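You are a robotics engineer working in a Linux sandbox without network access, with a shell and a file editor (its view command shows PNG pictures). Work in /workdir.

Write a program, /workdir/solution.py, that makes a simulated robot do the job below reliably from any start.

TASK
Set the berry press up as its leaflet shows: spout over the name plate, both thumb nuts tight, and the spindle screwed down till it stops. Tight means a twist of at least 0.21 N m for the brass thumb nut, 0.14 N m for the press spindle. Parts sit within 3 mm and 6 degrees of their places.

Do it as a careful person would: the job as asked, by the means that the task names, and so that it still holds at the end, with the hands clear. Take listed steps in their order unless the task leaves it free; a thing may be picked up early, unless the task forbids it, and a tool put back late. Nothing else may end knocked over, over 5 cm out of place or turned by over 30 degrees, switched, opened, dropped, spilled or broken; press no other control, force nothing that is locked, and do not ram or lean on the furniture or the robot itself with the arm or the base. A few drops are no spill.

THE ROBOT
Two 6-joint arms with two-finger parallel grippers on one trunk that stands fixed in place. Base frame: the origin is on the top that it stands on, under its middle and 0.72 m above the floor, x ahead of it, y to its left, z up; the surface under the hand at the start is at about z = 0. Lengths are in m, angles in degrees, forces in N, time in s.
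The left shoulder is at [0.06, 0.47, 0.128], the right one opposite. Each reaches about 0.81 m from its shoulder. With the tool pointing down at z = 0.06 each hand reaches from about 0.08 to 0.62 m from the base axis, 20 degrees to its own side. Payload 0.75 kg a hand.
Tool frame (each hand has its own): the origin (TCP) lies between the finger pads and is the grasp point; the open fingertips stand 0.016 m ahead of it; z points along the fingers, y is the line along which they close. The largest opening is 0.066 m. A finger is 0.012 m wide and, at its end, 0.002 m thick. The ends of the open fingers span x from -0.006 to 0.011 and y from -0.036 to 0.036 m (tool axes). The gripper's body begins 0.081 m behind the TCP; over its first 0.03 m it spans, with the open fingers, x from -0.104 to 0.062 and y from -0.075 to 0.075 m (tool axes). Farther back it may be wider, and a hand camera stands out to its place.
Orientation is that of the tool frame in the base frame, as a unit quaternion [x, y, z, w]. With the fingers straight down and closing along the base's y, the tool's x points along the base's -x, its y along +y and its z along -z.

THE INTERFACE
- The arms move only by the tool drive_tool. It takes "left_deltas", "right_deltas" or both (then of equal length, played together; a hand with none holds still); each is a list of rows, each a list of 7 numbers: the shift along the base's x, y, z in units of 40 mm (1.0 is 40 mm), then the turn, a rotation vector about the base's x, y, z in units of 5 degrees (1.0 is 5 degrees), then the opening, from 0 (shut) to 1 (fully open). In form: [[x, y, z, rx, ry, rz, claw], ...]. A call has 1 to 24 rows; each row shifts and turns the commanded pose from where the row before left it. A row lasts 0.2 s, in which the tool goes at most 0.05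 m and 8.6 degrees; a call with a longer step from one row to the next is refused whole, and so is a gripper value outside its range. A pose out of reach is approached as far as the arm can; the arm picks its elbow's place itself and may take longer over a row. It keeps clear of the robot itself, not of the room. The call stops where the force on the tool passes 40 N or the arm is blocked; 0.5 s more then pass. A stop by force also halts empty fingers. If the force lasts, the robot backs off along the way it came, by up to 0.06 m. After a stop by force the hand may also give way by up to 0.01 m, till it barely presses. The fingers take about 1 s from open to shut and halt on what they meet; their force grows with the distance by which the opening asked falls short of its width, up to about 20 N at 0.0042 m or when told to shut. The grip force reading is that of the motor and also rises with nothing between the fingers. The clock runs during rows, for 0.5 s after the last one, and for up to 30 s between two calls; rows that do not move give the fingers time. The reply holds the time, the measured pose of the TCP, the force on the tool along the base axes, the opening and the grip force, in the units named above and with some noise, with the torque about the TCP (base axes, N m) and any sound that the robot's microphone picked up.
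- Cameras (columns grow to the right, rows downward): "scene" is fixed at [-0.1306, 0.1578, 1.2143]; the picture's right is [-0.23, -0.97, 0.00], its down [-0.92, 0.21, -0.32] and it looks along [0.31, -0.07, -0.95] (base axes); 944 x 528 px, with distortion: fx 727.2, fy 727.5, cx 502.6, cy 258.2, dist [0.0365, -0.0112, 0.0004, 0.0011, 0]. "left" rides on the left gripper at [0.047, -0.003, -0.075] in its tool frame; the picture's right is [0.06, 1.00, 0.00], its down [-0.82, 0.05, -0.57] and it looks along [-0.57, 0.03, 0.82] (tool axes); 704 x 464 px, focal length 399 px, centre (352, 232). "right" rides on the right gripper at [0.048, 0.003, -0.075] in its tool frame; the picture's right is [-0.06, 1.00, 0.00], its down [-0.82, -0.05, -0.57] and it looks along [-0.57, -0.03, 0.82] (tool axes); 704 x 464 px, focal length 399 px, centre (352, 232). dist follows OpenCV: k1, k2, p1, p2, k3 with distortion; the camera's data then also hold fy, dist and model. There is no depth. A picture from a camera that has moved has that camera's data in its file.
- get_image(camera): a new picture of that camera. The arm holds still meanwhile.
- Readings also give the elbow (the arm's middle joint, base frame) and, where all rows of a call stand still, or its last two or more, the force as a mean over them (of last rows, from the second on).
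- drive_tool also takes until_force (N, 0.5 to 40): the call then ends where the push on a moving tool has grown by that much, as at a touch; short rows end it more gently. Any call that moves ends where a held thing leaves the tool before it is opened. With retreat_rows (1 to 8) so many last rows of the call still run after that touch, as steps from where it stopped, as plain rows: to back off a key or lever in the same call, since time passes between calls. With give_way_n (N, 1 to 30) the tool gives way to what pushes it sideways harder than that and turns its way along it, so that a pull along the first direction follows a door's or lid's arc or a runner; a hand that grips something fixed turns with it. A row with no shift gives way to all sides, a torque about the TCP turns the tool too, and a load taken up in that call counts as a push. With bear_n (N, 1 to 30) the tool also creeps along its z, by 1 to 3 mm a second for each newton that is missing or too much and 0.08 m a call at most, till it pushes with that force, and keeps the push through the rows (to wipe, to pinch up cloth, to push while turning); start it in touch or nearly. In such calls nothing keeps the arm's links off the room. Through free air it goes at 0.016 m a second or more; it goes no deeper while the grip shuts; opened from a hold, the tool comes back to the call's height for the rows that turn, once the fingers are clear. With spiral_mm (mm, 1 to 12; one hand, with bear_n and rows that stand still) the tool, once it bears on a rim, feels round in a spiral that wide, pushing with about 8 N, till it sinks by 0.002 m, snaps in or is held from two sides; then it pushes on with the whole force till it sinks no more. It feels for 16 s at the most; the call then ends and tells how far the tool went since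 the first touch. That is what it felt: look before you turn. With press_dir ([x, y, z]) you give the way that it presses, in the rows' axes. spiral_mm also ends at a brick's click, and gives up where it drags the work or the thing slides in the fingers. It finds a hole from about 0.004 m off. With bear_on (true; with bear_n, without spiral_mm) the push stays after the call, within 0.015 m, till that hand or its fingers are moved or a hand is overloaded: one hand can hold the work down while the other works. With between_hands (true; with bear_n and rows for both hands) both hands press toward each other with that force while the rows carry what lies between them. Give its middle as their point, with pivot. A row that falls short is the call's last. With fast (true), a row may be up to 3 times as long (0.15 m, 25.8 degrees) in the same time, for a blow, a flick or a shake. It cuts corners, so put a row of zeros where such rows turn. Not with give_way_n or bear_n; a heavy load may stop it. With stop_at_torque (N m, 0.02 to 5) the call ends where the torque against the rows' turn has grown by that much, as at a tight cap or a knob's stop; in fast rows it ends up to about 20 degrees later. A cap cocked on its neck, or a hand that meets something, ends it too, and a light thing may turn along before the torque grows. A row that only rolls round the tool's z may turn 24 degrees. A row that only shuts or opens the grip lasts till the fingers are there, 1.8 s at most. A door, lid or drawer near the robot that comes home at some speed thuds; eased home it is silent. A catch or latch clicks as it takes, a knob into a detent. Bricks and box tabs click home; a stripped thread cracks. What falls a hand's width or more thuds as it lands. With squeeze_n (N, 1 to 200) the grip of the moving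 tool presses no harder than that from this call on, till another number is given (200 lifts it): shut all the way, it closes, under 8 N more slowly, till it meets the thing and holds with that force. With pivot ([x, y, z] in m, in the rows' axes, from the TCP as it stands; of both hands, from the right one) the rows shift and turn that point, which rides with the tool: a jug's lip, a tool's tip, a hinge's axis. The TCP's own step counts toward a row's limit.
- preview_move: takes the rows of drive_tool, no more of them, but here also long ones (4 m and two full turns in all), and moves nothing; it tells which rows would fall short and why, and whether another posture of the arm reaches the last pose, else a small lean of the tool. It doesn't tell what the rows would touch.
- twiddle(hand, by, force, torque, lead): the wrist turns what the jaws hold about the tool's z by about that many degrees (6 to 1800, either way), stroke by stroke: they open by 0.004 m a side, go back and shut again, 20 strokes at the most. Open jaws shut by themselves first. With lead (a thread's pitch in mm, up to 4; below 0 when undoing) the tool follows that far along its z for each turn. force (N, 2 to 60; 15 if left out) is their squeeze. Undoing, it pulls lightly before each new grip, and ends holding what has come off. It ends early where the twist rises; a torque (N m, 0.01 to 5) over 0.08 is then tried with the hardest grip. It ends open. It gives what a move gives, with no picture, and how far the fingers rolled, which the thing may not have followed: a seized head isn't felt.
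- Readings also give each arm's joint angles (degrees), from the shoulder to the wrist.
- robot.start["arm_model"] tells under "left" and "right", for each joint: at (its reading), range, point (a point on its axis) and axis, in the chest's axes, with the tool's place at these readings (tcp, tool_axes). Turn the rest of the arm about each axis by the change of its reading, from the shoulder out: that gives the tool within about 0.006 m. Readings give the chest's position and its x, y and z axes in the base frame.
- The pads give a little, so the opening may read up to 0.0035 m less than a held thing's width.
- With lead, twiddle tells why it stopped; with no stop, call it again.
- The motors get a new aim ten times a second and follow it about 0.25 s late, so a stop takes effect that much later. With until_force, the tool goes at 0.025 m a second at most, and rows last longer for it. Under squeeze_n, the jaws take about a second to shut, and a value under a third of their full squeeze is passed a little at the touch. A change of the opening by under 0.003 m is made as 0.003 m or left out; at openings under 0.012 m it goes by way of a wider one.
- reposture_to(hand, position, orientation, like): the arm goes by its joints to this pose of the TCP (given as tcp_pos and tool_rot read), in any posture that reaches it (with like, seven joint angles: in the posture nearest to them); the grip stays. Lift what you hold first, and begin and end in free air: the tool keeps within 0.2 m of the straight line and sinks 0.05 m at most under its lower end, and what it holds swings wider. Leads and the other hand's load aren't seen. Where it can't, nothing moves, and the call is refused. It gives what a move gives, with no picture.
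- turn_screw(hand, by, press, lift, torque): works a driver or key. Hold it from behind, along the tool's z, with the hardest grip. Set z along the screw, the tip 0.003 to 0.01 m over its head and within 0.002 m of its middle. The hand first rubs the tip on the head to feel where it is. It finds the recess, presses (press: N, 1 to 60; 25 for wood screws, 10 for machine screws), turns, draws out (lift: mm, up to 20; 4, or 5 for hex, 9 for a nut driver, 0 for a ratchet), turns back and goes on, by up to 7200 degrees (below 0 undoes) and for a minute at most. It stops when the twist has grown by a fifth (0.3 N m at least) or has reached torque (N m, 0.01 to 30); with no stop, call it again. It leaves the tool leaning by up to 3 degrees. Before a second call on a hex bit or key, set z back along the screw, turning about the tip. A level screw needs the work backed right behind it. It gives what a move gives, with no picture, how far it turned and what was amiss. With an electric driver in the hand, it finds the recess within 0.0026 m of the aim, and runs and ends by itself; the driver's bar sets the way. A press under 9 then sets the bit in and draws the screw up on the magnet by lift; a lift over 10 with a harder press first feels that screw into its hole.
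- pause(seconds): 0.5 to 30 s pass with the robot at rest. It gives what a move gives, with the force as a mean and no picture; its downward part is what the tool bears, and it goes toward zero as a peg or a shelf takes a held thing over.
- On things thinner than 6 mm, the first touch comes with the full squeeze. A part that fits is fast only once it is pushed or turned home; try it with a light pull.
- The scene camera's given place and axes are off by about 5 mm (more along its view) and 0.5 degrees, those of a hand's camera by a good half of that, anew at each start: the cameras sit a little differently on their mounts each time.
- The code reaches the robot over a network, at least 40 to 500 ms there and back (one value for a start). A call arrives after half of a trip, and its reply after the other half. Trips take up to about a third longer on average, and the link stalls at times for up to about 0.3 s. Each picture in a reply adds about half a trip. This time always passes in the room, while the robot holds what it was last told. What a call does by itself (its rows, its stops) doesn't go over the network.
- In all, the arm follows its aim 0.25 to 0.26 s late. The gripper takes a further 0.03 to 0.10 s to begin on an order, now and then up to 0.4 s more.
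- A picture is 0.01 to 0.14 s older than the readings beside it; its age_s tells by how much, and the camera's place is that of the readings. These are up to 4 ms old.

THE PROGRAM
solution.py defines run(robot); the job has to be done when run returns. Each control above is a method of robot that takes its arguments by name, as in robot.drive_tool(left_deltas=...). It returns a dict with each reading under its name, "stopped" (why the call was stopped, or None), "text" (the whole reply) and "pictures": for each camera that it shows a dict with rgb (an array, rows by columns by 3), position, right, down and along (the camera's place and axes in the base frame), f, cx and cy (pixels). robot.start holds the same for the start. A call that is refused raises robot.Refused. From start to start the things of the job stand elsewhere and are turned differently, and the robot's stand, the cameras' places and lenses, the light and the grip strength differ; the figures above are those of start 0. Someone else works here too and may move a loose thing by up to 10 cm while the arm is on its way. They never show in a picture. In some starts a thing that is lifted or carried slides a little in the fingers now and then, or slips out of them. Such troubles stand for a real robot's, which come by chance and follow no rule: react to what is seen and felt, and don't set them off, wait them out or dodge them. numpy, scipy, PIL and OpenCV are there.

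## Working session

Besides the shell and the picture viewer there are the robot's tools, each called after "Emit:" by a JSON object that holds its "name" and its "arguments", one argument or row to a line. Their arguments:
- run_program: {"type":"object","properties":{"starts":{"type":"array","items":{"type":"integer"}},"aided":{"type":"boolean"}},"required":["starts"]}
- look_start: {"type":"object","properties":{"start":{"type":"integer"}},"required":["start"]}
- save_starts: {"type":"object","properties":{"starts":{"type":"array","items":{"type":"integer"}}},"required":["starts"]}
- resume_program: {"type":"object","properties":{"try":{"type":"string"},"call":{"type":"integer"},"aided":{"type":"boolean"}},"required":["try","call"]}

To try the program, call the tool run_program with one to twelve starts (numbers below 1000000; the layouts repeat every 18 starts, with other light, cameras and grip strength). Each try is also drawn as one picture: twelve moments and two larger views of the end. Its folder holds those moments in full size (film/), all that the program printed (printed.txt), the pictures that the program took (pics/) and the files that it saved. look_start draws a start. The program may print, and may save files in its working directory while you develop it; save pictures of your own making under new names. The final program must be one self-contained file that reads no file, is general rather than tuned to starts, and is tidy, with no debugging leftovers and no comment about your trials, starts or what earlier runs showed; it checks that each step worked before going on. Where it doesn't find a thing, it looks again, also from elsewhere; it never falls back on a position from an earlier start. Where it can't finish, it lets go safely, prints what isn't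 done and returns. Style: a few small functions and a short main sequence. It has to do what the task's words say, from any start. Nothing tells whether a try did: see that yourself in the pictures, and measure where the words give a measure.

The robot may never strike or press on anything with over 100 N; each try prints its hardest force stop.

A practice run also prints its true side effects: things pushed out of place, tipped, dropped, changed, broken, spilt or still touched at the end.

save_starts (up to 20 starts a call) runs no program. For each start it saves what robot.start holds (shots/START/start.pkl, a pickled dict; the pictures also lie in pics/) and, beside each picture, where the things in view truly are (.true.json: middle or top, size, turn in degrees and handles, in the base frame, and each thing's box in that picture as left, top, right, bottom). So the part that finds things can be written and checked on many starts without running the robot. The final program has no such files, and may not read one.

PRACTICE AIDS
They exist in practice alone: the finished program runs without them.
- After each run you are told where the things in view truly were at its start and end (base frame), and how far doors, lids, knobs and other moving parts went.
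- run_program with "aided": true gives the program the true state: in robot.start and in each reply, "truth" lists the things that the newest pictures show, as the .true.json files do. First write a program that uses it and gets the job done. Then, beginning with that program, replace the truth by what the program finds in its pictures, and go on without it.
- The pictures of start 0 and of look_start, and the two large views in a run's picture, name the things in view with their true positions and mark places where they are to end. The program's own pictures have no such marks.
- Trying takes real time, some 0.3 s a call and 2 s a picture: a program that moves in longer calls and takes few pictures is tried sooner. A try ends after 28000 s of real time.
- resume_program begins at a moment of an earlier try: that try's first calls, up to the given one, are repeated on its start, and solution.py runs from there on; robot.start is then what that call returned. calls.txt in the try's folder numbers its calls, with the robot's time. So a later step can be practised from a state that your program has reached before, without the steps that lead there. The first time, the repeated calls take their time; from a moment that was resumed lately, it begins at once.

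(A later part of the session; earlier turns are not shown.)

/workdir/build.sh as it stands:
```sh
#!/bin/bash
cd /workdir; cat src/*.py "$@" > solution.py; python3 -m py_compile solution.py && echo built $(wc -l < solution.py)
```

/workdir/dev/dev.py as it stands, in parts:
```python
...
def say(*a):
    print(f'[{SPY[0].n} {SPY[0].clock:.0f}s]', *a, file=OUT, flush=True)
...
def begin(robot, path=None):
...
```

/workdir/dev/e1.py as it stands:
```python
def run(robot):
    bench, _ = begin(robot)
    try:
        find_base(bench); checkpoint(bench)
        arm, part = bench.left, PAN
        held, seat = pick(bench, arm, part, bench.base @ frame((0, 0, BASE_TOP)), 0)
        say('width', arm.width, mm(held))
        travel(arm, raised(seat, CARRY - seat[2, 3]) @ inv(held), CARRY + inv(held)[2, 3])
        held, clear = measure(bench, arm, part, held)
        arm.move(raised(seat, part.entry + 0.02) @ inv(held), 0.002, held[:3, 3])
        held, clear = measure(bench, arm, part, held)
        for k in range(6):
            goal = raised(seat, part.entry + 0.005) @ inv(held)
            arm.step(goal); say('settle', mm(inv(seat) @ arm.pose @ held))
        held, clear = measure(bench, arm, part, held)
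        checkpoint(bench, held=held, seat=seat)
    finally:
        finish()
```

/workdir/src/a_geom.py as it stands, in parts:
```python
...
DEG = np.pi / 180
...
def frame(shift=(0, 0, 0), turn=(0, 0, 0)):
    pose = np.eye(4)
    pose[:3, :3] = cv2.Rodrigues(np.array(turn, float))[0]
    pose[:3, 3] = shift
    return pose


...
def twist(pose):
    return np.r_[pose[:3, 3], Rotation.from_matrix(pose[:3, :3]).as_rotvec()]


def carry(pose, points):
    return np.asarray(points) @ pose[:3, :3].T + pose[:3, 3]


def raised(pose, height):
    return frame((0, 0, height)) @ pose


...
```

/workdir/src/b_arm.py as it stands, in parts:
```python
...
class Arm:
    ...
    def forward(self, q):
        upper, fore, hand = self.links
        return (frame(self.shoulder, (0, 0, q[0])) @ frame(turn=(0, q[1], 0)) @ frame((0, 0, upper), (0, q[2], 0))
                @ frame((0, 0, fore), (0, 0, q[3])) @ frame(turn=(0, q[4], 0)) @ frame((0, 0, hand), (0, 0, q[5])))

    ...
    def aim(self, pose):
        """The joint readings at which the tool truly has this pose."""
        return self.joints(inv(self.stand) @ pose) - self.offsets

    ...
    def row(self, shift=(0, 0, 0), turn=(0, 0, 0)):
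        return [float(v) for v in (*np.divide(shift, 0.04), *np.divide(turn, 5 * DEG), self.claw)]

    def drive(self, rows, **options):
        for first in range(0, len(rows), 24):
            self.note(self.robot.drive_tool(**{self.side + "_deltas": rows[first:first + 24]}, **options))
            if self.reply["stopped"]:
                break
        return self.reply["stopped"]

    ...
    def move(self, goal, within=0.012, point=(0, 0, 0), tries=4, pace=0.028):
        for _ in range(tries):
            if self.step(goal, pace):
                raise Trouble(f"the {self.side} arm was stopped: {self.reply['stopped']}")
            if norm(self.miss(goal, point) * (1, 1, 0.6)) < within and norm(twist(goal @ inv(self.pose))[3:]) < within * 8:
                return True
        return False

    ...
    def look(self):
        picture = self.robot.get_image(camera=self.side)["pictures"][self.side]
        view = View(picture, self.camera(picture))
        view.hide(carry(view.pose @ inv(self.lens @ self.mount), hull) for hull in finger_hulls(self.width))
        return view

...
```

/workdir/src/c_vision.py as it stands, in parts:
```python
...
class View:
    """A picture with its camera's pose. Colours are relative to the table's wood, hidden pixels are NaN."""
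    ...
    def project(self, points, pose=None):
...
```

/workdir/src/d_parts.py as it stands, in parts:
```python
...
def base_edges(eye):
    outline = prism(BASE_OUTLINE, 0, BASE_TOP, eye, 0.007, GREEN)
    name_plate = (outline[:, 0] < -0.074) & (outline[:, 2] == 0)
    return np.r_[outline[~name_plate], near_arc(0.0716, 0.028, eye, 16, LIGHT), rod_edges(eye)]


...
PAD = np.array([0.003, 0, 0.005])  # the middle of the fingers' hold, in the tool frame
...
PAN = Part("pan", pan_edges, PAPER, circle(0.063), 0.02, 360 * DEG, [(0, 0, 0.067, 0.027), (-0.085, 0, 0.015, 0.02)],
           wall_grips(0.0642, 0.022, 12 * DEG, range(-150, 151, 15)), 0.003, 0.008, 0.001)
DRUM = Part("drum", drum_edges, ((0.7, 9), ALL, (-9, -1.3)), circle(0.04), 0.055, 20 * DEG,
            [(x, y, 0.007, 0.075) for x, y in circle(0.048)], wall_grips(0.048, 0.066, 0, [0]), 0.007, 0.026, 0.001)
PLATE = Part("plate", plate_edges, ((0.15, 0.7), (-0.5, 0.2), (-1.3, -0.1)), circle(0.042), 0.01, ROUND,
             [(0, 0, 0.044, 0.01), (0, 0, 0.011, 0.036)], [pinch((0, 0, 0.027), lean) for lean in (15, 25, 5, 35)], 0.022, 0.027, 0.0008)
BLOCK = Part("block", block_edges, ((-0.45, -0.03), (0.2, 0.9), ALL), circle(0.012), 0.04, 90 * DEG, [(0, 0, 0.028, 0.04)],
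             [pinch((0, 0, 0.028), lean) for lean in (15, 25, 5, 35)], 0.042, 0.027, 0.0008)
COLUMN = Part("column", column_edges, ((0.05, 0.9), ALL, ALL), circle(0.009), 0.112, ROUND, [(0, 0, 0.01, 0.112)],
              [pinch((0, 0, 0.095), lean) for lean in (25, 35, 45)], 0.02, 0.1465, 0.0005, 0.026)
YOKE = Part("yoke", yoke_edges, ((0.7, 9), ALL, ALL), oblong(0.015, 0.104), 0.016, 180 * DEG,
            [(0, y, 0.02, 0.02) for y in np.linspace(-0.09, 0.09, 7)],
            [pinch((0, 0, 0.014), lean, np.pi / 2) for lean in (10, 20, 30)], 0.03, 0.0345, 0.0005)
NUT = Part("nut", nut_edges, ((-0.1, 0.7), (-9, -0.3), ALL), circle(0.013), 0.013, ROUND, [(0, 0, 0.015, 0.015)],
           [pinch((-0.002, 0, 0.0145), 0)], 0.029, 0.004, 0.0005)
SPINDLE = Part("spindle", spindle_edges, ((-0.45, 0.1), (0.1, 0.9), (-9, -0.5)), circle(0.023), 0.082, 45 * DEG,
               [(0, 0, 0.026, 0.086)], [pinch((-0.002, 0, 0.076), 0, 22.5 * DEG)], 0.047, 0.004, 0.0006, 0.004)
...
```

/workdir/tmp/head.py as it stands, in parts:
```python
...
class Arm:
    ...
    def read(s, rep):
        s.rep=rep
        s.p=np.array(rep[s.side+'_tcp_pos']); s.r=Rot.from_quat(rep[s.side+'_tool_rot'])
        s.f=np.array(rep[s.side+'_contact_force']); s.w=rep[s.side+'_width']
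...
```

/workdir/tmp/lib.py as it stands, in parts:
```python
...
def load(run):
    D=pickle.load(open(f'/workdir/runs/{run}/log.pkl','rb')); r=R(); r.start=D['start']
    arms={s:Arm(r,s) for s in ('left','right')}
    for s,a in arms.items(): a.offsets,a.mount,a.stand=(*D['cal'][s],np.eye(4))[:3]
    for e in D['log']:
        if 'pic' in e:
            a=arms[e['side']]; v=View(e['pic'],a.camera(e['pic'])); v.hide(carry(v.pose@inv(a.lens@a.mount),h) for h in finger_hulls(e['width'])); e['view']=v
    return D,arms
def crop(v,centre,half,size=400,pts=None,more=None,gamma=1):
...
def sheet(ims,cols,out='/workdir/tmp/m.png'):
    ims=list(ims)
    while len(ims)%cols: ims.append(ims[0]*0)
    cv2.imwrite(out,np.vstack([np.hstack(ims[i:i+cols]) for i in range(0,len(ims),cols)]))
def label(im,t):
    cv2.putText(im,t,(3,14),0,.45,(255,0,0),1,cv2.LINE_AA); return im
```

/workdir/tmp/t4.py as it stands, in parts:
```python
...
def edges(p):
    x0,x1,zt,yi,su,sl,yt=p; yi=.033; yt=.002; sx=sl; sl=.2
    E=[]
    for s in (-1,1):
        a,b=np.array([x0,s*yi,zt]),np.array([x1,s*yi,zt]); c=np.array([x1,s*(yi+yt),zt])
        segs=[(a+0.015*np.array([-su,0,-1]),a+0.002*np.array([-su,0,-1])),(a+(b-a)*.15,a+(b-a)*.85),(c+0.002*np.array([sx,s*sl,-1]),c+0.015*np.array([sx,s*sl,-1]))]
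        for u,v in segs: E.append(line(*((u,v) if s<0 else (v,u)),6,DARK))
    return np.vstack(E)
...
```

Emit:
{"name": "resume_program", "arguments": {
  "try": "009_start0",
  "call": 57
}}

```text
start 0: the program ran to its end; ended at 97 s after 2 calls; force stops 0; side effects: bp pan is still touched; picture: runs/010_start0/film.png
truly, at the start (base frame, m): juice pan middle [0.17, 0.199, 0.013], turned -102.0 degrees; slatted press drum middle [0.213, 0.406, 0.038], turned -96.0 degrees; pressing plate middle [0.386, 0.297, 0.018], turned -108.0 degrees; pressure block middle [0.355, 0.16, 0.02], turned -90.0 degrees; red yoke middle [0.181, -0.3, 0.012], turned -96.0 degrees; oak column middle [0.325, -0.305, 0.082], turned -99.0 degrees; oak column middle [0.316, -0.365, 0.082], turned -99.0 degrees; press spindle middle [0.303, -0.449, 0.047], turned -99.0 degrees; brass thumb nut middle [0.274, -0.213, 0.008], turned -94.0 degrees; brass thumb nut middle [0.369, -0.23, 0.008], turned -120.0 degrees; carousel leaflet middle [0.485, -0.46, 0.133], turned 85.0 degrees; spindle holder middle [0.314, -0.38, 0.023], turned -99.0 degrees; press leaflet middle [0.572, 0.376, 0.133], turned -95.0 degrees
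truly, at the end (base frame, m): juice pan middle [0.167, 0.198, 0.013], turned -102.0 degrees; slatted press drum middle [0.213, 0.406, 0.038], turned -96.0 degrees; pressing plate middle [0.386, 0.297, 0.018], turned -108.0 degrees; pressure block middle [0.355, 0.16, 0.02], turned -90.0 degrees; red yoke middle [0.181, -0.3, 0.012], turned -96.0 degrees; oak column middle [0.325, -0.305, 0.082], turned -99.0 degrees; oak column middle [0.316, -0.365, 0.082], turned -99.0 degrees; press spindle middle [0.303, -0.449, 0.047], turned -99.0 degrees; brass thumb nut middle [0.274, -0.213, 0.008], turned -94.0 degrees; brass thumb nut middle [0.369, -0.23, 0.008], turned -120.0 degrees; spindle holder middle [0.314, -0.38, 0.023], turned -99.0 degrees
clock: 95.1
left_tcp_pos: [0.1289, 0.1783, 0.0264]
left_tool_rot: [0.553, 0.817, 0.012, 0.163]
left_contact_force: [-0.5, -3.6, 0.0]
left_mean force: [-0.37, -3.81, 0.06]
left_moment: [0.16, -0.2, 0.09]
left_width: 0.006
left_gripper_force: 19.3
left_joint angles: [87.3, -1.8, 0.0, 137.4, -26.9, 37.1, 39.6]
left_elbow: [0.062, 0.4199, 0.43]
right_tcp_pos: [0.1245, -0.3319, 0.329]
right_tool_rot: [-0.54, 0.84, -0.026, -0.039]
right_contact_force: [-0.2, -1.5, -3.0]
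right_mean force: [-0.39, -1.83, -3.25]
right_moment: [0.1, -0.04, 0.04]
right_width: 0.066
right_gripper_force: 0.0
right_joint angles: [65.1, -31.6, 0.0, 99.5, -0.1, 117.6, -0.4]
right_elbow: [0.015, -0.567, 0.4151]
left joints allow a turn about the tool's z of: [210.0, -130.0]
chest position: [0.0, -0.0001, 0.1282]
chest axes: [[1.0, 0.0, 0.0], [0.0, 1.0, 0.0], [0.0, 0.0, 1.0]] ['stopped', 'text', 'clock', 'left_tcp_pos', 'left_tool_rot', 'left_contact_force', 'left_mean force', 'left_moment', 'left_width', 'left_gripper_force', 'left_joint angles', 'left_elbow', 'right_tcp_pos', 'right_tool_rot', 'right_contact_force', 'right_mean force', 'right_moment', 'right_width', 'right_gripper_force', 'right_joint angles', 'right_elbow', "left joints allow a turn about the tool's z of", 'chest position', 'chest axes', 'pictures', 'arm_model']
0.0057 19.9
```

```bash
cd /workdir && cat >> tmp/lib.py <<'E'
PARTS={p.name:p for p in (PAN,DRUM,PLATE,BLOCK,COLUMN,YOKE,NUT,SPINDLE)}
def log(run): return pickle.load(open(f'/workdir/runs/{run}/log.pkl','rb'))
def views_of(e):
    V=[]
    for pic,pose,m in e['views']:
        v=View(pic,pose); v.rgb[np.unpackbits(m).reshape(v.rgb.shape[:2])>0]=np.nan; V.append(v)
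    return V
def mm(pose):
    t=twist(pose); return np.r_[t[:3]*1e3,t[3:]/DEG].round(1)
def shown(e,half=.1,size=460,mid=None):
    ims=[]; part=PARTS[e['part']]
    for v in views_of(e):
        P=carry(e['pose'],part.edges(carry(inv(e['pose']),v.pose[:3,3]))[:,:3]); more=None
        if 'base' in e: more=v.project(carry(e['base'],base_edges(carry(inv(e['base']),v.pose[:3,3]))[:,:3]))
        c=carry(e['pose'],(0,0,part.face_z/2 if mid is None else mid))
        w=View(dict(v.picture,rgb=np.where(np.isnan(v.rgb),v.picture['rgb']*.6+[60,0,0],v.picture['rgb']).astype(np.uint8)),v.pose)
        ims.append(label(crop(w,c,half,size,P,more),f"{e['tag']} {e['n']}"))
    return ims
E
cat > tmp/show.py <<'E'
exec(open('/workdir/tmp/lib.py').read())
# show.py run half size cols idx...
L=log(sys.argv[1])
if len(sys.argv)<3: print([(i,e['tag'],e['part'],e['n']) for i,e in enumerate(L)]); sys.exit()
import os
sheet([im for i in sys.argv[5:] for im in shown(L[int(i)],float(sys.argv[2]),int(sys.argv[3]),float(os.environ['MID']) if 'MID' in os.environ else None)],int(sys.argv[4]))
E
python3 - <<'E'
import cv2,glob,numpy as np
a=cv2.imread('/workdir/runs/009_start0/pics/064_left.png'); b=cv2.imread(sorted(glob.glob('/workdir/runs/010_start0/pics/*left.png'))[-1])
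cv2.imwrite('/workdir/tmp/m.png',np.hstack([a[::-1,::-1],b[::-1,::-1]]))
E
```

```text
(no output)
```

View /workdir/tmp/m.png

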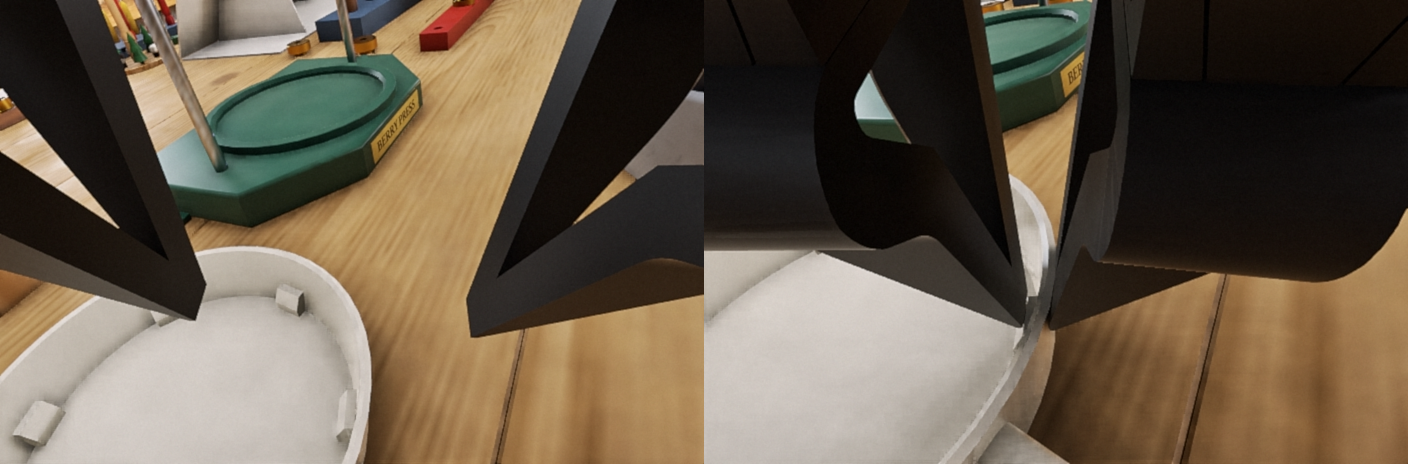

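```bash
cd /workdir && python3 - <<'E'
p='src/d_parts.py'; s=open(p).read()
s=s.replace("12 * DEG, range(-150, 151, 15)), 0.003,","12 * DEG, [a for a in range(-135, 136, 15) if a % 60 != 30]), 0.004,")
open(p,'w').write(s)
E
sed -i "s#bench, _ = begin(robot)#bench, _ = begin(robot, '/workdir/runs/009_start0/state37.pkl')#; s#find_base(bench); checkpoint(bench)##" dev/e1.py && ./build.sh dev/dev.py dev/e1.py
```

```text
built 930
```

Emit:
{"name": "resume_program", "arguments": {
  "try": "009_start0",
  "call": 37
}}

```text
start 0: the program ran to its end; ended at 137 s after 53 calls; force stops 0; side effects: bp pan is still touched; picture: runs/011_start0/film.png
truly, at the start (base frame, m): juice pan middle [0.17, 0.199, 0.013], turned -102.0 degrees; slatted press drum middle [0.213, 0.406, 0.038], turned -96.0 degrees; pressing plate middle [0.386, 0.297, 0.018], turned -108.0 degrees; pressure block middle [0.355, 0.16, 0.02], turned -90.0 degrees; red yoke middle [0.181, -0.3, 0.012], turned -96.0 degrees; oak column middle [0.325, -0.305, 0.082], turned -99.0 degrees; oak column middle [0.316, -0.365, 0.082], turned -99.0 degrees; press spindle middle [0.303, -0.449, 0.047], turned -99.0 degrees; brass thumb nut middle [0.274, -0.213, 0.008], turned -94.0 degrees; brass thumb nut middle [0.369, -0.23, 0.008], turned -120.0 degrees; carousel leaflet middle [0.485, -0.46, 0.133], turned 85.0 degrees; spindle holder middle [0.314, -0.38, 0.023], turned -99.0 degrees; press leaflet middle [0.572, 0.376, 0.133], turned -95.0 degrees
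truly, at the end (base frame, m): juice pan middle [0.232, -0.017, 0.046], turned -88.0 degrees; slatted press drum middle [0.213, 0.406, 0.038], turned -96.0 degrees; pressing plate middle [0.386, 0.297, 0.018], turned -108.0 degrees; pressure block middle [0.355, 0.16, 0.02], turned -90.0 degrees; red yoke middle [0.181, -0.3, 0.012], turned -96.0 degrees; oak column middle [0.325, -0.305, 0.082], turned -99.0 degrees; oak column middle [0.316, -0.365, 0.082], turned -99.0 degrees; press spindle middle [0.303, -0.449, 0.047], turned -99.0 degrees; brass thumb nut middle [0.274, -0.213, 0.008], turned -94.0 degrees; brass thumb nut middle [0.369, -0.23, 0.008], turned -120.0 degrees; spindle holder middle [0.314, -0.38, 0.023], turned -99.0 degrees; carousel leaflet middle [0.485, -0.46, 0.133], turned 85.0 degrees; sheep turntable middle [0.682, -0.255, 0.084], turned 85.0 degrees; wooden vane middle [0.723, 0.155, 0.024], turned 175.0 degrees
```

```bash
cd /workdir && cat runs/011_start0/dev.txt; python3 tmp/show.py 011_start0 .11 460 3 1 3
```

```text
[45 70s] survey [('pan', [183.0, 197.0]), ('drum', [216.0, 403.0]), ('plate', [389.0, 291.0]), ('block', [353.0, 157.0])]
[48 80s] plan pan 1.51 tilt 19 yaws -87 -81
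[51 84s] pre-grasp [ 1.  -0.2 -1.   0.1 -0.2  0. ] 0.75
[58 92s] width 0.0027 [  11.7  -58.2   37.7 -103.2 -139.    27.7]
[65 104s] measure pan moved [-9.   0.3  2.8 -3.2  1.4  3.3] at [  5.1  -4.8 174.9   2.6  -4.   -2.2] 0.76
[75 119s] measure pan moved [ 0.   0.8 -0.  -0.5 -0.1  0.5] at [ 0.8  0.5 47.8 -0.  -0.5  0.1] 0.78
[76 120s] settle [ 0.7 -1.4 15.5 -0.2 -0.3  0. ]
[77 121s] settle [-0.1  0.6 11.7 -0.  -0.1 -0. ]
[78 122s] settle [-0.3  1.4 12.7  0.1  0.2 -0.1]
[79 123s] settle [ 1.1  0.5 13.5  0.3  0.2  0.2]
[80 124s] settle [-0.3 -1.  11.9 -0.2 -0.  -0.2]
[81 125s] settle [-2.1  1.5  8.6  0.4  0.4  0. ]
[90 137s] measure pan moved [ 1.  -0.9 -0.2  0.   0.  -1.2] at [-2.9  1.2 30.5  0.6  0.8  1.1] 0.84
[90 137s] CHECKPOINT
```

View /workdir/tmp/m.png

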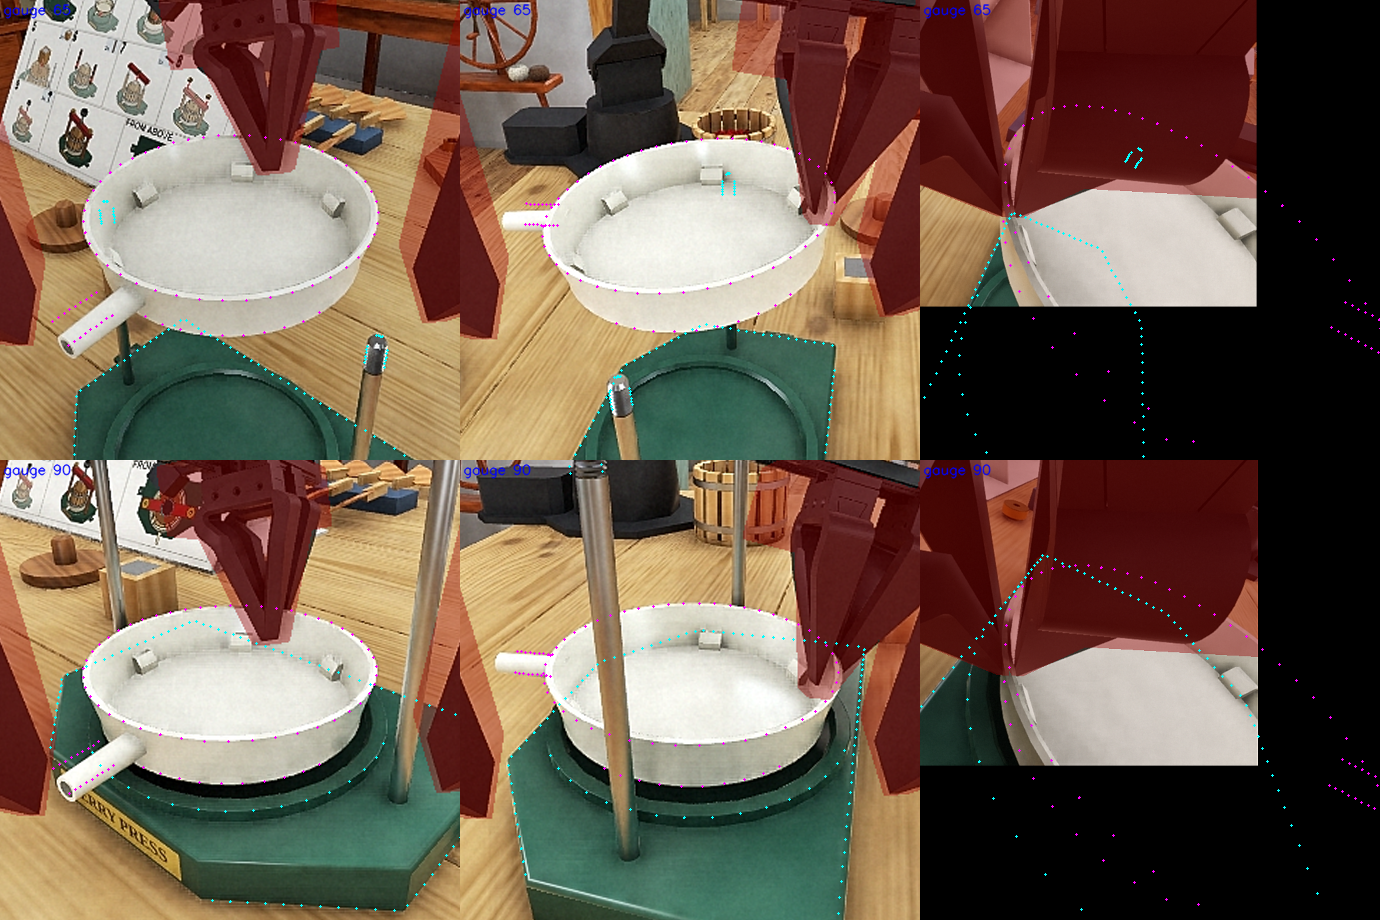

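```bash
cd /workdir && cat > dev/e2.py <<'E'
def run(robot):
    bench, X = begin(robot, '/workdir/runs/011_start0/state90.pkl')
    arm = bench.left
    arm.move(raised(arm.pose, 0.03))
    data = []
    def send(seq):
        rows = []
        for a, b in itertools.pairwise(seq):
            A, B = arm.forward(a), arm.forward(b)
            rows.append(arm.row(B[:3,3]-A[:3,3], twist(B@inv(A))[3:]))
        arm.drive(rows)
    q0 = arm.q.copy(); c = q0 + arm.play
    inc = np.array([.04,.15,.08,.05,.05,.05])*DEG
    for j in range(6):
        out = []
        for s in [1]*14 + [-1]*22 + [1]*8:
            d = np.zeros(6); d[j] = s*inc[j]
            send([c, c+d]); c = c+d
            out.append((c-q0, arm.q-q0))
        data.append(out)
    pickle.dump(data, open('data.pkl','wb'))
E
./build.sh dev/dev.py dev/e2.py
```

```text
built 933
```

Emit:
{"name": "resume_program", "arguments": {
  "try": "011_start0",
  "call": 53
}}

```text
start 0: the program crashed; ended at 90 s after 2 calls; force stops 1, the hardest at 62 N; side effects: none; picture: runs/012_start0/film.png
truly, at the start (base frame, m): juice pan middle [0.17, 0.199, 0.013], turned -102.0 degrees; slatted press drum middle [0.213, 0.406, 0.038], turned -96.0 degrees; pressing plate middle [0.386, 0.297, 0.018], turned -108.0 degrees; pressure block middle [0.355, 0.16, 0.02], turned -90.0 degrees; red yoke middle [0.181, -0.3, 0.012], turned -96.0 degrees; oak column middle [0.325, -0.305, 0.082], turned -99.0 degrees; oak column middle [0.316, -0.365, 0.082], turned -99.0 degrees; press spindle middle [0.303, -0.449, 0.047], turned -99.0 degrees; brass thumb nut middle [0.274, -0.213, 0.008], turned -94.0 degrees; brass thumb nut middle [0.369, -0.23, 0.008], turned -120.0 degrees; carousel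 leaflet middle [0.485, -0.46, 0.133], turned 85.0 degrees; spindle holder middle [0.314, -0.38, 0.023], turned -99.0 degrees; press leaflet middle [0.572, 0.376, 0.133], turned -95.0 degrees
truly, at the end (base frame, m): juice pan middle [0.17, 0.199, 0.013], turned -102.0 degrees; slatted press drum middle [0.213, 0.406, 0.038], turned -96.0 degrees; pressing plate middle [0.386, 0.297, 0.018], turned -108.0 degrees; pressure block middle [0.355, 0.16, 0.02], turned -90.0 degrees; red yoke middle [0.181, -0.3, 0.012], turned -96.0 degrees; oak column middle [0.325, -0.305, 0.082], turned -99.0 degrees; oak column middle [0.316, -0.365, 0.082], turned -99.0 degrees; press spindle middle [0.303, -0.449, 0.047], turned -99.0 degrees; brass thumb nut middle [0.274, -0.213, 0.008], turned -94.0 degrees; brass thumb nut middle [0.369, -0.23, 0.008], turned -120.0 degrees; spindle holder middle [0.314, -0.38, 0.023], turned -99.0 degrees; press leaflet middle [0.572, 0.376, 0.133], turned -95.0 degrees; wooden vane middle [0.723, 0.155, 0.024], turned 175.0 degrees
Traceback (most recent call last):
  File "solution.py", line 916, in run
    arm.move(raised(arm.pose, 0.03))
    ~~~~~~~~^^^^^^^^^^^^^^^^^^^^^^^^
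  File "solution.py", line 211, in move
    raise Trouble(f"the {self.side} arm was stopped: {self.reply['stopped']}")
<run_path>.Trouble: the left arm was stopped: stopped in row 8 (left hand): the force on the tool passed its limit at 62 N (the readings are from after the stop); the commanded pose is now the measured one
```

Emit:
{"name": "resume_program", "arguments": {
  "try": "011_start0",
  "call": 90
}}

```text
start 0: the program ran to its end; ended at 347 s after 265 calls; force stops 0; side effects: bp pan is still touched; picture: runs/013_start0/film.png
truly, at the start (base frame, m): juice pan middle [0.17, 0.199, 0.013], turned -102.0 degrees; slatted press drum middle [0.213, 0.406, 0.038], turned -96.0 degrees; pressing plate middle [0.386, 0.297, 0.018], turned -108.0 degrees; pressure block middle [0.355, 0.16, 0.02], turned -90.0 degrees; red yoke middle [0.181, -0.3, 0.012], turned -96.0 degrees; oak column middle [0.325, -0.305, 0.082], turned -99.0 degrees; oak column middle [0.316, -0.365, 0.082], turned -99.0 degrees; press spindle middle [0.303, -0.449, 0.047], turned -99.0 degrees; brass thumb nut middle [0.274, -0.213, 0.008], turned -94.0 degrees; brass thumb nut middle [0.369, -0.23, 0.008], turned -120.0 degrees; carousel leaflet middle [0.485, -0.46, 0.133], turned 85.0 degrees; spindle holder middle [0.314, -0.38, 0.023], turned -99.0 degrees; press leaflet middle [0.572, 0.376, 0.133], turned -95.0 degrees
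truly, at the end (base frame, m): juice pan middle [0.235, -0.018, 0.079], turned -87.0 degrees; slatted press drum middle [0.213, 0.406, 0.038], turned -96.0 degrees; pressing plate middle [0.386, 0.297, 0.018], turned -108.0 degrees; pressure block middle [0.355, 0.16, 0.02], turned -90.0 degrees; red yoke middle [0.181, -0.3, 0.012], turned -96.0 degrees; oak column middle [0.325, -0.305, 0.082], turned -99.0 degrees; oak column middle [0.316, -0.365, 0.082], turned -99.0 degrees; press spindle middle [0.303, -0.449, 0.047], turned -99.0 degrees; brass thumb nut middle [0.274, -0.213, 0.008], turned -94.0 degrees; brass thumb nut middle [0.369, -0.23, 0.008], turned -120.0 degrees; spindle holder middle [0.314, -0.38, 0.023], turned -99.0 degrees; carousel leaflet middle [0.485, -0.46, 0.133], turned 85.0 degrees; sheep turntable middle [0.682, -0.255, 0.084], turned 85.0 degrees; wooden vane middle [0.723, 0.155, 0.024], turned 175.0 degrees
```

```bash
cd /workdir && python3 - <<'E'
import pickle,numpy as np
np.set_printoptions(precision=2,suppress=True,linewidth=260)
D=np.array(pickle.load(open('runs/013_start0/data.pkl','rb')))*180/np.pi
for j in range(6):
    c=D[j,:,0,j]; q=D[j,:,1,j]
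    print(j,'dq',' '.join(f'{x*100:.0f}' for x in np.diff(np.r_[D[j-1,-1,1,j] if j else 0,q])))
    print('  lead',' '.join(f'{x*100:.0f}' for x in c-q), '| others', abs(np.diff(D[j,:,1],axis=0)).max(0))
E
```

```text
0 dq -1 0 19 0 8 -2 4 1 10 0 -1 3 2 0 -3 1 0 0 0 2 0 0 0 1 0 -7 -7 0 0 -12 0 0 -0 0 -20 -1 0 -1 0 0 0 0 0 0
  lead 22 26 12 16 11 17 16 20 13 17 22 23 26 30 28 24 20 16 12 6 2 -2 -6 -11 -15 -12 -9 -13 -17 -8 -12 -16 -20 -24 -8 -11 -7 -2 2 6 10 14 18 22 | others [0.2  0.14 0.58 0.37 0.4  0.26]
1 dq 1 -7 -1 0 0 -8 5 -0 3 -4 3 -6 5 -4 3 4 1 1 -4 1 4 -3 -1 0 6 -5 -0 -1 -2 -10 8 -14 -41 -21 5 -3 -3 3 -4 7 -2 4 -11 -3
  lead -47 -25 -9 6 21 43 53 69 81 100 112 133 142 162 144 125 109 93 82 66 47 35 21 6 -16 -25 -40 -54 -66 -72 -95 -96 -70 -64 -84 -96 -77 -65 -47 -39 -22 -11 15 33 | others [0.07 0.41 0.24 0.23 0.53 0.31]
2 dq -14 6 23 -11 0 14 29 6 5 18 -3 0 7 -3 0 0 0 -12 0 0 0 -20 -35 -12 -5 0 0 -1 -3 -9 -3 0 0 -2 0 0 0 0 17 -2 10 -9 0 0
  lead 54 57 42 61 69 63 42 44 47 37 48 56 57 68 60 52 44 48 40 32 24 36 62 66 63 55 47 41 36 37 32 24 16 10 2 -6 2 10 2 11 10 27 35 43 | others [0.06 0.11 0.35 0.21 0.56 0.44]
3 dq 0 0 0 3 0 -3 -2 15 0 0 0 0 0 0 34 0 0 0 0 0 1 -14 0 -1 0 0 1 -0 0 -13 0 0 -49 -1 0 3 0 0 0 0 -1 -3 0 18
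  lead -33 -28 -23 -21 -16 -8 -1 -10 -5 -0 5 10 15 20 -19 -24 -29 -34 -39 -44 -50 -41 -46 -51 -56 -61 -67 -72 -77 -69 -74 -79 -35 -39 -44 -52 -48 -43 -38 -33 -27 -19 -14 -27 | others [0.12 0.09 0.16 0.49 0.2  0.46]
4 dq -1 0 0 0 0 0 0 0 0 -14 -1 47 -6 0 0 0 0 15 0 0 0 0 -8 -18 2 -4 0 -4 0 0 22 -35 0 0 0 0 0 1 0 0 0 0 0 0
  lead -34 -29 -24 -19 -14 -9 -4 1 6 25 31 -11 -0 5 -0 -5 -10 -30 -35 -40 -45 -50 -47 -34 -41 -42 -47 -48 -53 -58 -84 -55 -60 -65 -70 -75 -70 -66 -61 -56 -51 -46 -41 -36 | others [0.06 0.09 0.19 0.26 0.47 0.3 ]
5 dq 0 0 0 0 0 0 0 59 0 0 0 0 0 0 0 0 0 0 0 0 0 0 -17 -13 9 0 0 0 0 -2 -10 0 -1 -8 -34 0 0 0 0 -10 0 -1 0 1
  lead 49 54 59 64 69 74 79 25 30 35 40 45 50 55 50 45 40 35 30 25 20 15 27 35 20 15 10 5 0 -3 2 -3 -6 -3 25 20 25 30 35 51 56 62 67 71 | others [0.05 0.08 0.16 0.17 0.21 0.59]
```

```bash
cd /workdir && python3 - <<'E'
import pickle,numpy as np
np.set_printoptions(precision=2,suppress=True,linewidth=260)
D=np.array(pickle.load(open('runs/013_start0/data.pkl','rb')))*180/np.pi
for j in (0,3,5):
    print('series',j)
    for k in range(6): print('  q',k,' '.join(f'{x*100:3.0f}' for x in D[j,:,1,k]))
L=pickle.load(open('runs/008_start2/log.pkl','rb'))['log']
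e=[e for e in L if 'pic' in e][3]; print({k:v for k,v in e['reply'].items() if k.startswith('left')}); print({k:v for k,v in e['pic'].items() if k!='rgb'})
E
```

```text
series 0
  q 0  -1  -1  17  17  26  24  28  29  40  40  39  42  43  43  41  41  41  41  41  43  43  43  43  44  44  37  30  30  30  17  17  17  17  17  -3  -4  -4  -5  -5  -5  -5  -5  -5  -5
  q 1 -12 -12  -9  -9 -13 -24  -9  -8 -15 -15 -12 -11 -11 -11  -9 -11 -11 -11 -11 -20 -20 -20 -20 -22 -22 -23 -22 -22 -22 -24 -24 -24 -14 -14 -14 -16 -16 -14 -14 -14 -14 -14 -14 -15
  q 2  -4  -4 -11 -11 -19  -0 -58 -60 -49 -49 -51 -53 -52 -52 -61 -58 -58 -58 -58 -45 -45 -45 -45 -42 -42 -43 -42 -42 -42 -42 -42 -42 -65 -65 -60 -58 -58 -61 -61 -61 -61 -61 -61 -62
  q 3  -7  -7   3   3   4   6  -0  -0  -0  -0  37  37  37  37  48  48  48  48  48  38  38  38  38  38  38  38  38  38  38  39  39  39  37  37  39  39  39  39  39  39  39  39  39  39
  q 4   1   1  23  23  36  12  52  53  39  39  45  46  46  46  62  61  61  61  61  45  45  45  45  44  44  47  42  42  42  39  39  39  65  65  56  55  55  56  56  56  56  56  56  57
  q 5  -2  -2  -8  -8  -5 -27 -36 -35 -31 -31 -51 -49 -47 -47 -74 -73 -73 -73 -73 -64 -64 -64 -64 -63 -63 -55 -60 -60 -60 -73 -73 -73 -64 -64 -72 -73 -73 -74 -74 -74 -74 -74 -74 -74
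series 3
  q 0   4   4   4   3   3   5   7   2   2   2   2   2   2   6   4   4   4   4   4   4   1   5   4   4   4   4   2   3   3   3  -1  -1  -3  -3  -3  -5  -6  -6  -6  -6   6   9   9   4
  q 1 -102 -102 -102 -105 -105 -106 -100 -106 -106 -106 -106 -106 -106 -108 -106 -106 -106 -106 -106 -106 -106 -107 -105 -101 -98 -97 -106 -108 -108 -105 -105 -105 -103 -104 -104 -111 -110 -110 -110 -110 -107 -102 -102 -106
  q 2 -84 -84 -84 -78 -78 -70 -80 -73 -73 -73 -73 -73 -73 -67 -70 -70 -70 -70 -70 -70 -74 -69 -72 -80 -86 -89 -73 -70 -70 -72 -71 -71 -75 -73 -73 -61 -64 -65 -65 -65 -69 -74 -74 -64
  q 3  56  56  56  59  59  56  54  68  68  68  68  68  68  68 102 102 102 102 102 102 103  89  89  89  89  89  90  90  90  77  77  77  28  27  27  30  31  31  31  31  30  27  27  45
  q 4  36  36  36  25  25  20  36  24  24  24  24  24  24  24  44  44  44  44  44  44  47  45  46  57  61  62  42  41  41  46  44  44  41  38  38  19  20  21  21  21  27  38  38  58
  q 5 -80 -80 -80 -70 -70 -58 -59 -66 -66 -66 -66 -66 -66 -52 -59 -59 -59 -59 -59 -59 -63 -38 -39 -58 -59 -60 -66 -65 -65 -78 -82 -82 -37 -45 -45 -59 -61 -61 -61 -61 -51 -49 -49 -62
series 5
  q 0  12  12  12  12  12  12  12   9   9   9   9   9   9   9   9   9   9   9   9   9   9   9  12   7  11  11  11  11  11   9   8   8   8   8  12  12  12  12  12  11  11  10  10  11
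  q 1 -107 -107 -107 -107 -107 -107 -107 -102 -102 -102 -102 -102 -102 -102 -102 -102 -102 -102 -102 -102 -102 -102 -106 -107 -109 -109 -109 -109 -109 -108 -110 -110 -104 -104 -109 -109 -109 -109 -109 -101 -101 -99 -99 -101
  q 2 -62 -62 -62 -62 -62 -62 -62 -69 -69 -69 -69 -69 -69 -69 -69 -69 -69 -69 -69 -69 -69 -69 -63 -76 -71 -71 -71 -71 -71 -71 -71 -71 -81 -80 -68 -68 -68 -68 -68 -85 -85 -88 -88 -85
  q 3  34  34  34  34  34  34  34  47  47  47  47  47  47  47  47  47  47  47  47  47  47  47  35  51  39  39  39  39  39  39  38  38  39  41  41  41  41  41  41  52  52  52  52  52
  q 4  54  54  54  54  54  54  54  59  59  59  59  59  59  59  59  59  59  59  59  59  59  59  51  54  49  49  49  49  49  49  47  47  51  50  38  38  38  38  38  58  58  59  59  58
  q 5 -66 -66 -66 -66 -66 -66 -66  -7  -7  -7  -7  -7  -7  -7  -7  -7  -7  -7  -7  -7  -7  -7 -24 -37 -27 -27 -27 -27 -27 -29 -39 -39 -41 -49 -82 -82 -82 -82 -82 -93 -93 -94 -94 -93
{'left_tcp_pos': [0.1058, 0.1471, 0.2218], 'left_tool_rot': [0.378, 0.909, -0.063, 0.162], 'left_contact_force': [-0.2, 2.7, -0.9], 'left_moment': [0.11, 0.04, 0.02], 'left_width': 0.0659, 'left_gripper_force': 0.0, 'left_joint angles': [90.7, -15.6, 0.0, 110.1, -15.1, 72.2, 48.4], 'left_elbow': [0.06, 0.4931, 0.433], "left joints allow a turn about the tool's z of": [220.0, -120.0]}
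{'position': array([0.06, 0.19, 0.28]), 'right': array([ 0.67,  0.74, -0.01]), 'down': array([ 0.43, -0.37,  0.82]), 'along': array([ 0.61, -0.55, -0.57]), 'f': 399.0, 'cx': 352.0, 'cy': 232.0, 'age_s': 0.034}
```

```bash
cd /workdir && cat > dev/e2.py <<'E'
def run(robot):
    bench, X = begin(robot, '/workdir/runs/011_start0/state90.pkl')
    arm = bench.left; held = X['held']
    arm.move(raised(arm.pose, 0.03))
    def send(seq):
        rows = []
        for a, b in itertools.pairwise(seq):
            A, B = arm.forward(a), arm.forward(b)
            rows.append(arm.row(B[:3,3]-A[:3,3], twist(B@inv(A))[3:]))
        arm.drive(rows)
    q0 = arm.q.copy(); c = q0 + arm.play; P0 = arm.pose
    rng = np.random.default_rng(0)
    up = arm.aim(raised(P0, 0.015)) - q0
    kick = np.array([.6, 0, 0, 1.2, 0, 1.2]) * DEG
    amp = np.array([.4, 1.5, .9, .9, .9, .9]) * DEG * np.sign(up + kick)
    say('up', up/DEG)
    V = dict(up=[up, up, up*.5, 0*up], upslow=[up, up, up*.75, up*.5, up*.3, up*.15, 0*up], kick=[up+kick, up+kick, (up+kick)*.5, 0*up], allk=[1.5*amp, 1.5*amp, .7*amp, 0*up],
             dither=[amp*k for k in (1.6, -1.3, 1., -.7, .4, 0)], dither2=[amp*k for k in (1.2, 1.2, -.9, -.9, .6, .6, -.3, -.3, 0)])
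    for name, seq in V.items():
        R = []
        for k in range(8):
            off = rng.uniform(-.002, .002, 3); goal = frame(off) @ P0; qg = arm.aim(goal)
            send([c] + [qg + s for s in seq] + [qg]); c = qg
            R.append(np.r_[(carry(arm.pose, PAD) - carry(goal, PAD)) * 1e3, mm(arm.pose @ inv(goal))[3:]])
        R = np.array(R); say(name, 'mean', R.mean(0), 'sd', ' '.join(f'{x:.2f}' for x in R.std(0)))
    say(arm.look().picture['position'].tolist(), arm.look().picture['right'].tolist())
E
./build.sh dev/dev.py dev/e2.py
```

```text
built 938
```

Emit:
{"name": "resume_program", "arguments": {
  "try": "011_start0",
  "call": 90
}}

```text
start 0: the program crashed; ended at 194 s after 34 calls; force stops 0; side effects: bp pan is still touched; picture: runs/014_start0/film.png
truly, at the start (base frame, m): juice pan middle [0.17, 0.199, 0.013], turned -102.0 degrees; slatted press drum middle [0.213, 0.406, 0.038], turned -96.0 degrees; pressing plate middle [0.386, 0.297, 0.018], turned -108.0 degrees; pressure block middle [0.355, 0.16, 0.02], turned -90.0 degrees; red yoke middle [0.181, -0.3, 0.012], turned -96.0 degrees; oak column middle [0.325, -0.305, 0.082], turned -99.0 degrees; oak column middle [0.316, -0.365, 0.082], turned -99.0 degrees; press spindle middle [0.303, -0.449, 0.047], turned -99.0 degrees; brass thumb nut middle [0.274, -0.213, 0.008], turned -94.0 degrees; brass thumb nut middle [0.369, -0.23, 0.008], turned -120.0 degrees; carousel leaflet middle [0.485, -0.46, 0.133], turned 85.0 degrees; spindle holder middle [0.314, -0.38, 0.023], turned -99.0 degrees; press leaflet middle [0.572, 0.376, 0.133], turned -95.0 degrees
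truly, at the end (base frame, m): juice pan middle [0.238, -0.015, 0.085], turned -88.0 degrees; slatted press drum middle [0.213, 0.406, 0.038], turned -96.0 degrees; pressing plate middle [0.386, 0.297, 0.018], turned -108.0 degrees; pressure block middle [0.355, 0.16, 0.02], turned -90.0 degrees; red yoke middle [0.181, -0.3, 0.012], turned -96.0 degrees; oak column middle [0.325, -0.305, 0.082], turned -99.0 degrees; oak column middle [0.316, -0.365, 0.082], turned -99.0 degrees; press spindle middle [0.303, -0.449, 0.047], turned -99.0 degrees; brass thumb nut middle [0.274, -0.213, 0.008], turned -94.0 degrees; brass thumb nut middle [0.369, -0.23, 0.008], turned -120.0 degrees; spindle holder middle [0.314, -0.38, 0.023], turned -99.0 degrees; carousel leaflet middle [0.485, -0.46, 0.133], turned 85.0 degrees; sheep turntable middle [0.682, -0.255, 0.084], turned 85.0 degrees; wooden vane middle [0.723, 0.155, 0.024], turned 175.0 degrees; press leaflet middle [0.572, 0.376, 0.133], turned -95.0 degrees
Traceback (most recent call last):
  File "solution.py", line 935, in run
    send([c] + [qg + s for s in seq] + [qg]); c = qg
    ~~~~^^^^^^^^^^^^^^^^^^^^^^^^^^^^^^^^^^^^
  File "solution.py", line 922, in send
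    arm.drive(rows)
    ~~~~~~~~~^^^^^^
  File "solution.py", line 177, in drive
    self.note(self.robot.drive_tool(**{self.side + "_deltas": rows[first:first + 24]}, **options))
              ~~~~~~~~~~~~~~~~~~~~~^^^^^^^^^^^^^^^^^^^^^^^^^^^^^^^^^^^^^^^^^^^^^^^^^^^^^^^^^^^^^^
  File "solution.py", line 867, in call
    r = f(**kw); self.clock = r.get('clock', self.clock)
Refused: row 2 steps farther than a row can; nothing moved
```

```bash
cd /workdir && cat runs/014_start0/dev.txt
```

```text
[91 138s] up [-0.  -0.8 -1.5  0.3  2.2 -0.9]
[99 151s] up mean [ 2.2 -1.2  8.8 -0.6 -0.7 -0. ] sd 1.12 0.65 3.03 0.25 0.23 0.14
[107 168s] upslow mean [ 1.4 -1.4 10.7 -0.6 -0.8 -0. ] sd 0.54 0.67 2.31 0.25 0.16 0.09
[115 181s] kick mean [ 3.5  0.6  8.8 -0.5 -0.8 -0.1] sd 0.86 0.58 3.00 0.28 0.25 0.09
[123 194s] allk mean [ 3.8 -1.  17.5 -1.3 -1.4 -0.2] sd 1.31 0.41 2.35 0.25 0.16 0.08
```

```bash
cd /workdir && python3 - <<'E'
p='dev/e2.py'; s=open(p).read()
s=s.replace("amp = np.array([.4, 1.5, .9, .9, .9, .9]) * DEG * np.sign(up + kick)","amp = np.array([.35, 1.3, -.9, .9, -.9, .9]) * DEG")
s=s.replace("up=[up, up, up*.5, 0*up], upslow","upslow").replace("kick=[up+kick, up+kick, (up+kick)*.5, 0*up], allk=[1.5*amp, 1.5*amp, .7*amp, 0*up],","")
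s=s.replace("for x in R.std(0)))","for x in R.std(0)), '\\n', R[:, :3].T)")
open(p,'w').write(s)
E
./build.sh dev/dev.py dev/e2.py
```

```text
built 938
```

Emit:
{"name": "resume_program", "arguments": {
  "try": "011_start0",
  "call": 90
}}

```text
start 0: the program ran to its end; ended at 193 s after 27 calls; force stops 0; side effects: bp pan is still touched; picture: runs/015_start0/film.png
truly, at the start (base frame, m): juice pan middle [0.17, 0.199, 0.013], turned -102.0 degrees; slatted press drum middle [0.213, 0.406, 0.038], turned -96.0 degrees; pressing plate middle [0.386, 0.297, 0.018], turned -108.0 degrees; pressure block middle [0.355, 0.16, 0.02], turned -90.0 degrees; red yoke middle [0.181, -0.3, 0.012], turned -96.0 degrees; oak column middle [0.325, -0.305, 0.082], turned -99.0 degrees; oak column middle [0.316, -0.365, 0.082], turned -99.0 degrees; press spindle middle [0.303, -0.449, 0.047], turned -99.0 degrees; brass thumb nut middle [0.274, -0.213, 0.008], turned -94.0 degrees; brass thumb nut middle [0.369, -0.23, 0.008], turned -120.0 degrees; carousel leaflet middle [0.485, -0.46, 0.133], turned 85.0 degrees; spindle holder middle [0.314, -0.38, 0.023], turned -99.0 degrees; press leaflet middle [0.572, 0.376, 0.133], turned -95.0 degrees
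truly, at the end (base frame, m): juice pan middle [0.23, -0.017, 0.073], turned -88.0 degrees; slatted press drum middle [0.213, 0.406, 0.038], turned -96.0 degrees; pressing plate middle [0.386, 0.297, 0.018], turned -108.0 degrees; pressure block middle [0.355, 0.16, 0.02], turned -90.0 degrees; red yoke middle [0.181, -0.3, 0.012], turned -96.0 degrees; oak column middle [0.325, -0.305, 0.082], turned -99.0 degrees; oak column middle [0.316, -0.365, 0.082], turned -99.0 degrees; press spindle middle [0.303, -0.449, 0.047], turned -99.0 degrees; brass thumb nut middle [0.274, -0.213, 0.008], turned -94.0 degrees; brass thumb nut middle [0.369, -0.23, 0.008], turned -120.0 degrees; spindle holder middle [0.314, -0.38, 0.023], turned -99.0 degrees; carousel leaflet middle [0.485, -0.46, 0.133], turned 85.0 degrees; sheep turntable middle [0.682, -0.255, 0.084], turned 85.0 degrees; wooden vane middle [0.723, 0.155, 0.024], turned 175.0 degrees
```

```bash
cd /workdir && cat runs/015_start0/dev.txt
```

```text
[91 138s] up [-0.  -0.8 -1.5  0.3  2.2 -0.9]
[99 156s] upslow mean [ 2.2 -1.7  9.2 -0.5 -0.7 -0. ] sd 0.79 0.67 3.05 0.27 0.21 0.14 
 [[ 2.2  1.9  0.7  1.4  3.3  2.7  2.9  2.5]
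 [-1.4 -1.3 -2.2 -2.6 -1.5 -0.4 -1.7 -2.4]
 [ 7.1  5.2  9.1 11.5 14.9  5.6 10.8  9.1]]
[107 172s] dither mean [ 0.4 -0.6  7.1 -0.3 -0.5 -0.1] sd 0.96 0.81 1.86 0.19 0.15 0.12 
 [[ 1.7  1.5  0.7  0.2 -0.9 -1.1  0.6  0.8]
 [-0.4  0.1 -0.8  0.4  0.4 -2.  -1.  -1.4]
 [ 8.2  6.8  7.5  5.1  3.6  7.9  7.5 10.1]]
[115 192s] dither2 mean [-0.6  0.4  4.8 -0.  -0.2  0. ] sd 0.51 1.07 1.14 0.18 0.11 0.07 
 [[-0.3 -0.7  0.2 -0.9 -0.9 -1.5 -0.4 -0. ]
 [-0.4  0.7  2.7  0.3  0.8 -1.   0.5 -0.5]
 [ 3.4  5.9  4.5  7.   5.2  4.8  3.4  4.4]]
[117 192s] [0.3065, 0.0676, 0.1439] [0.8783, 0.3533, -0.3221]
```

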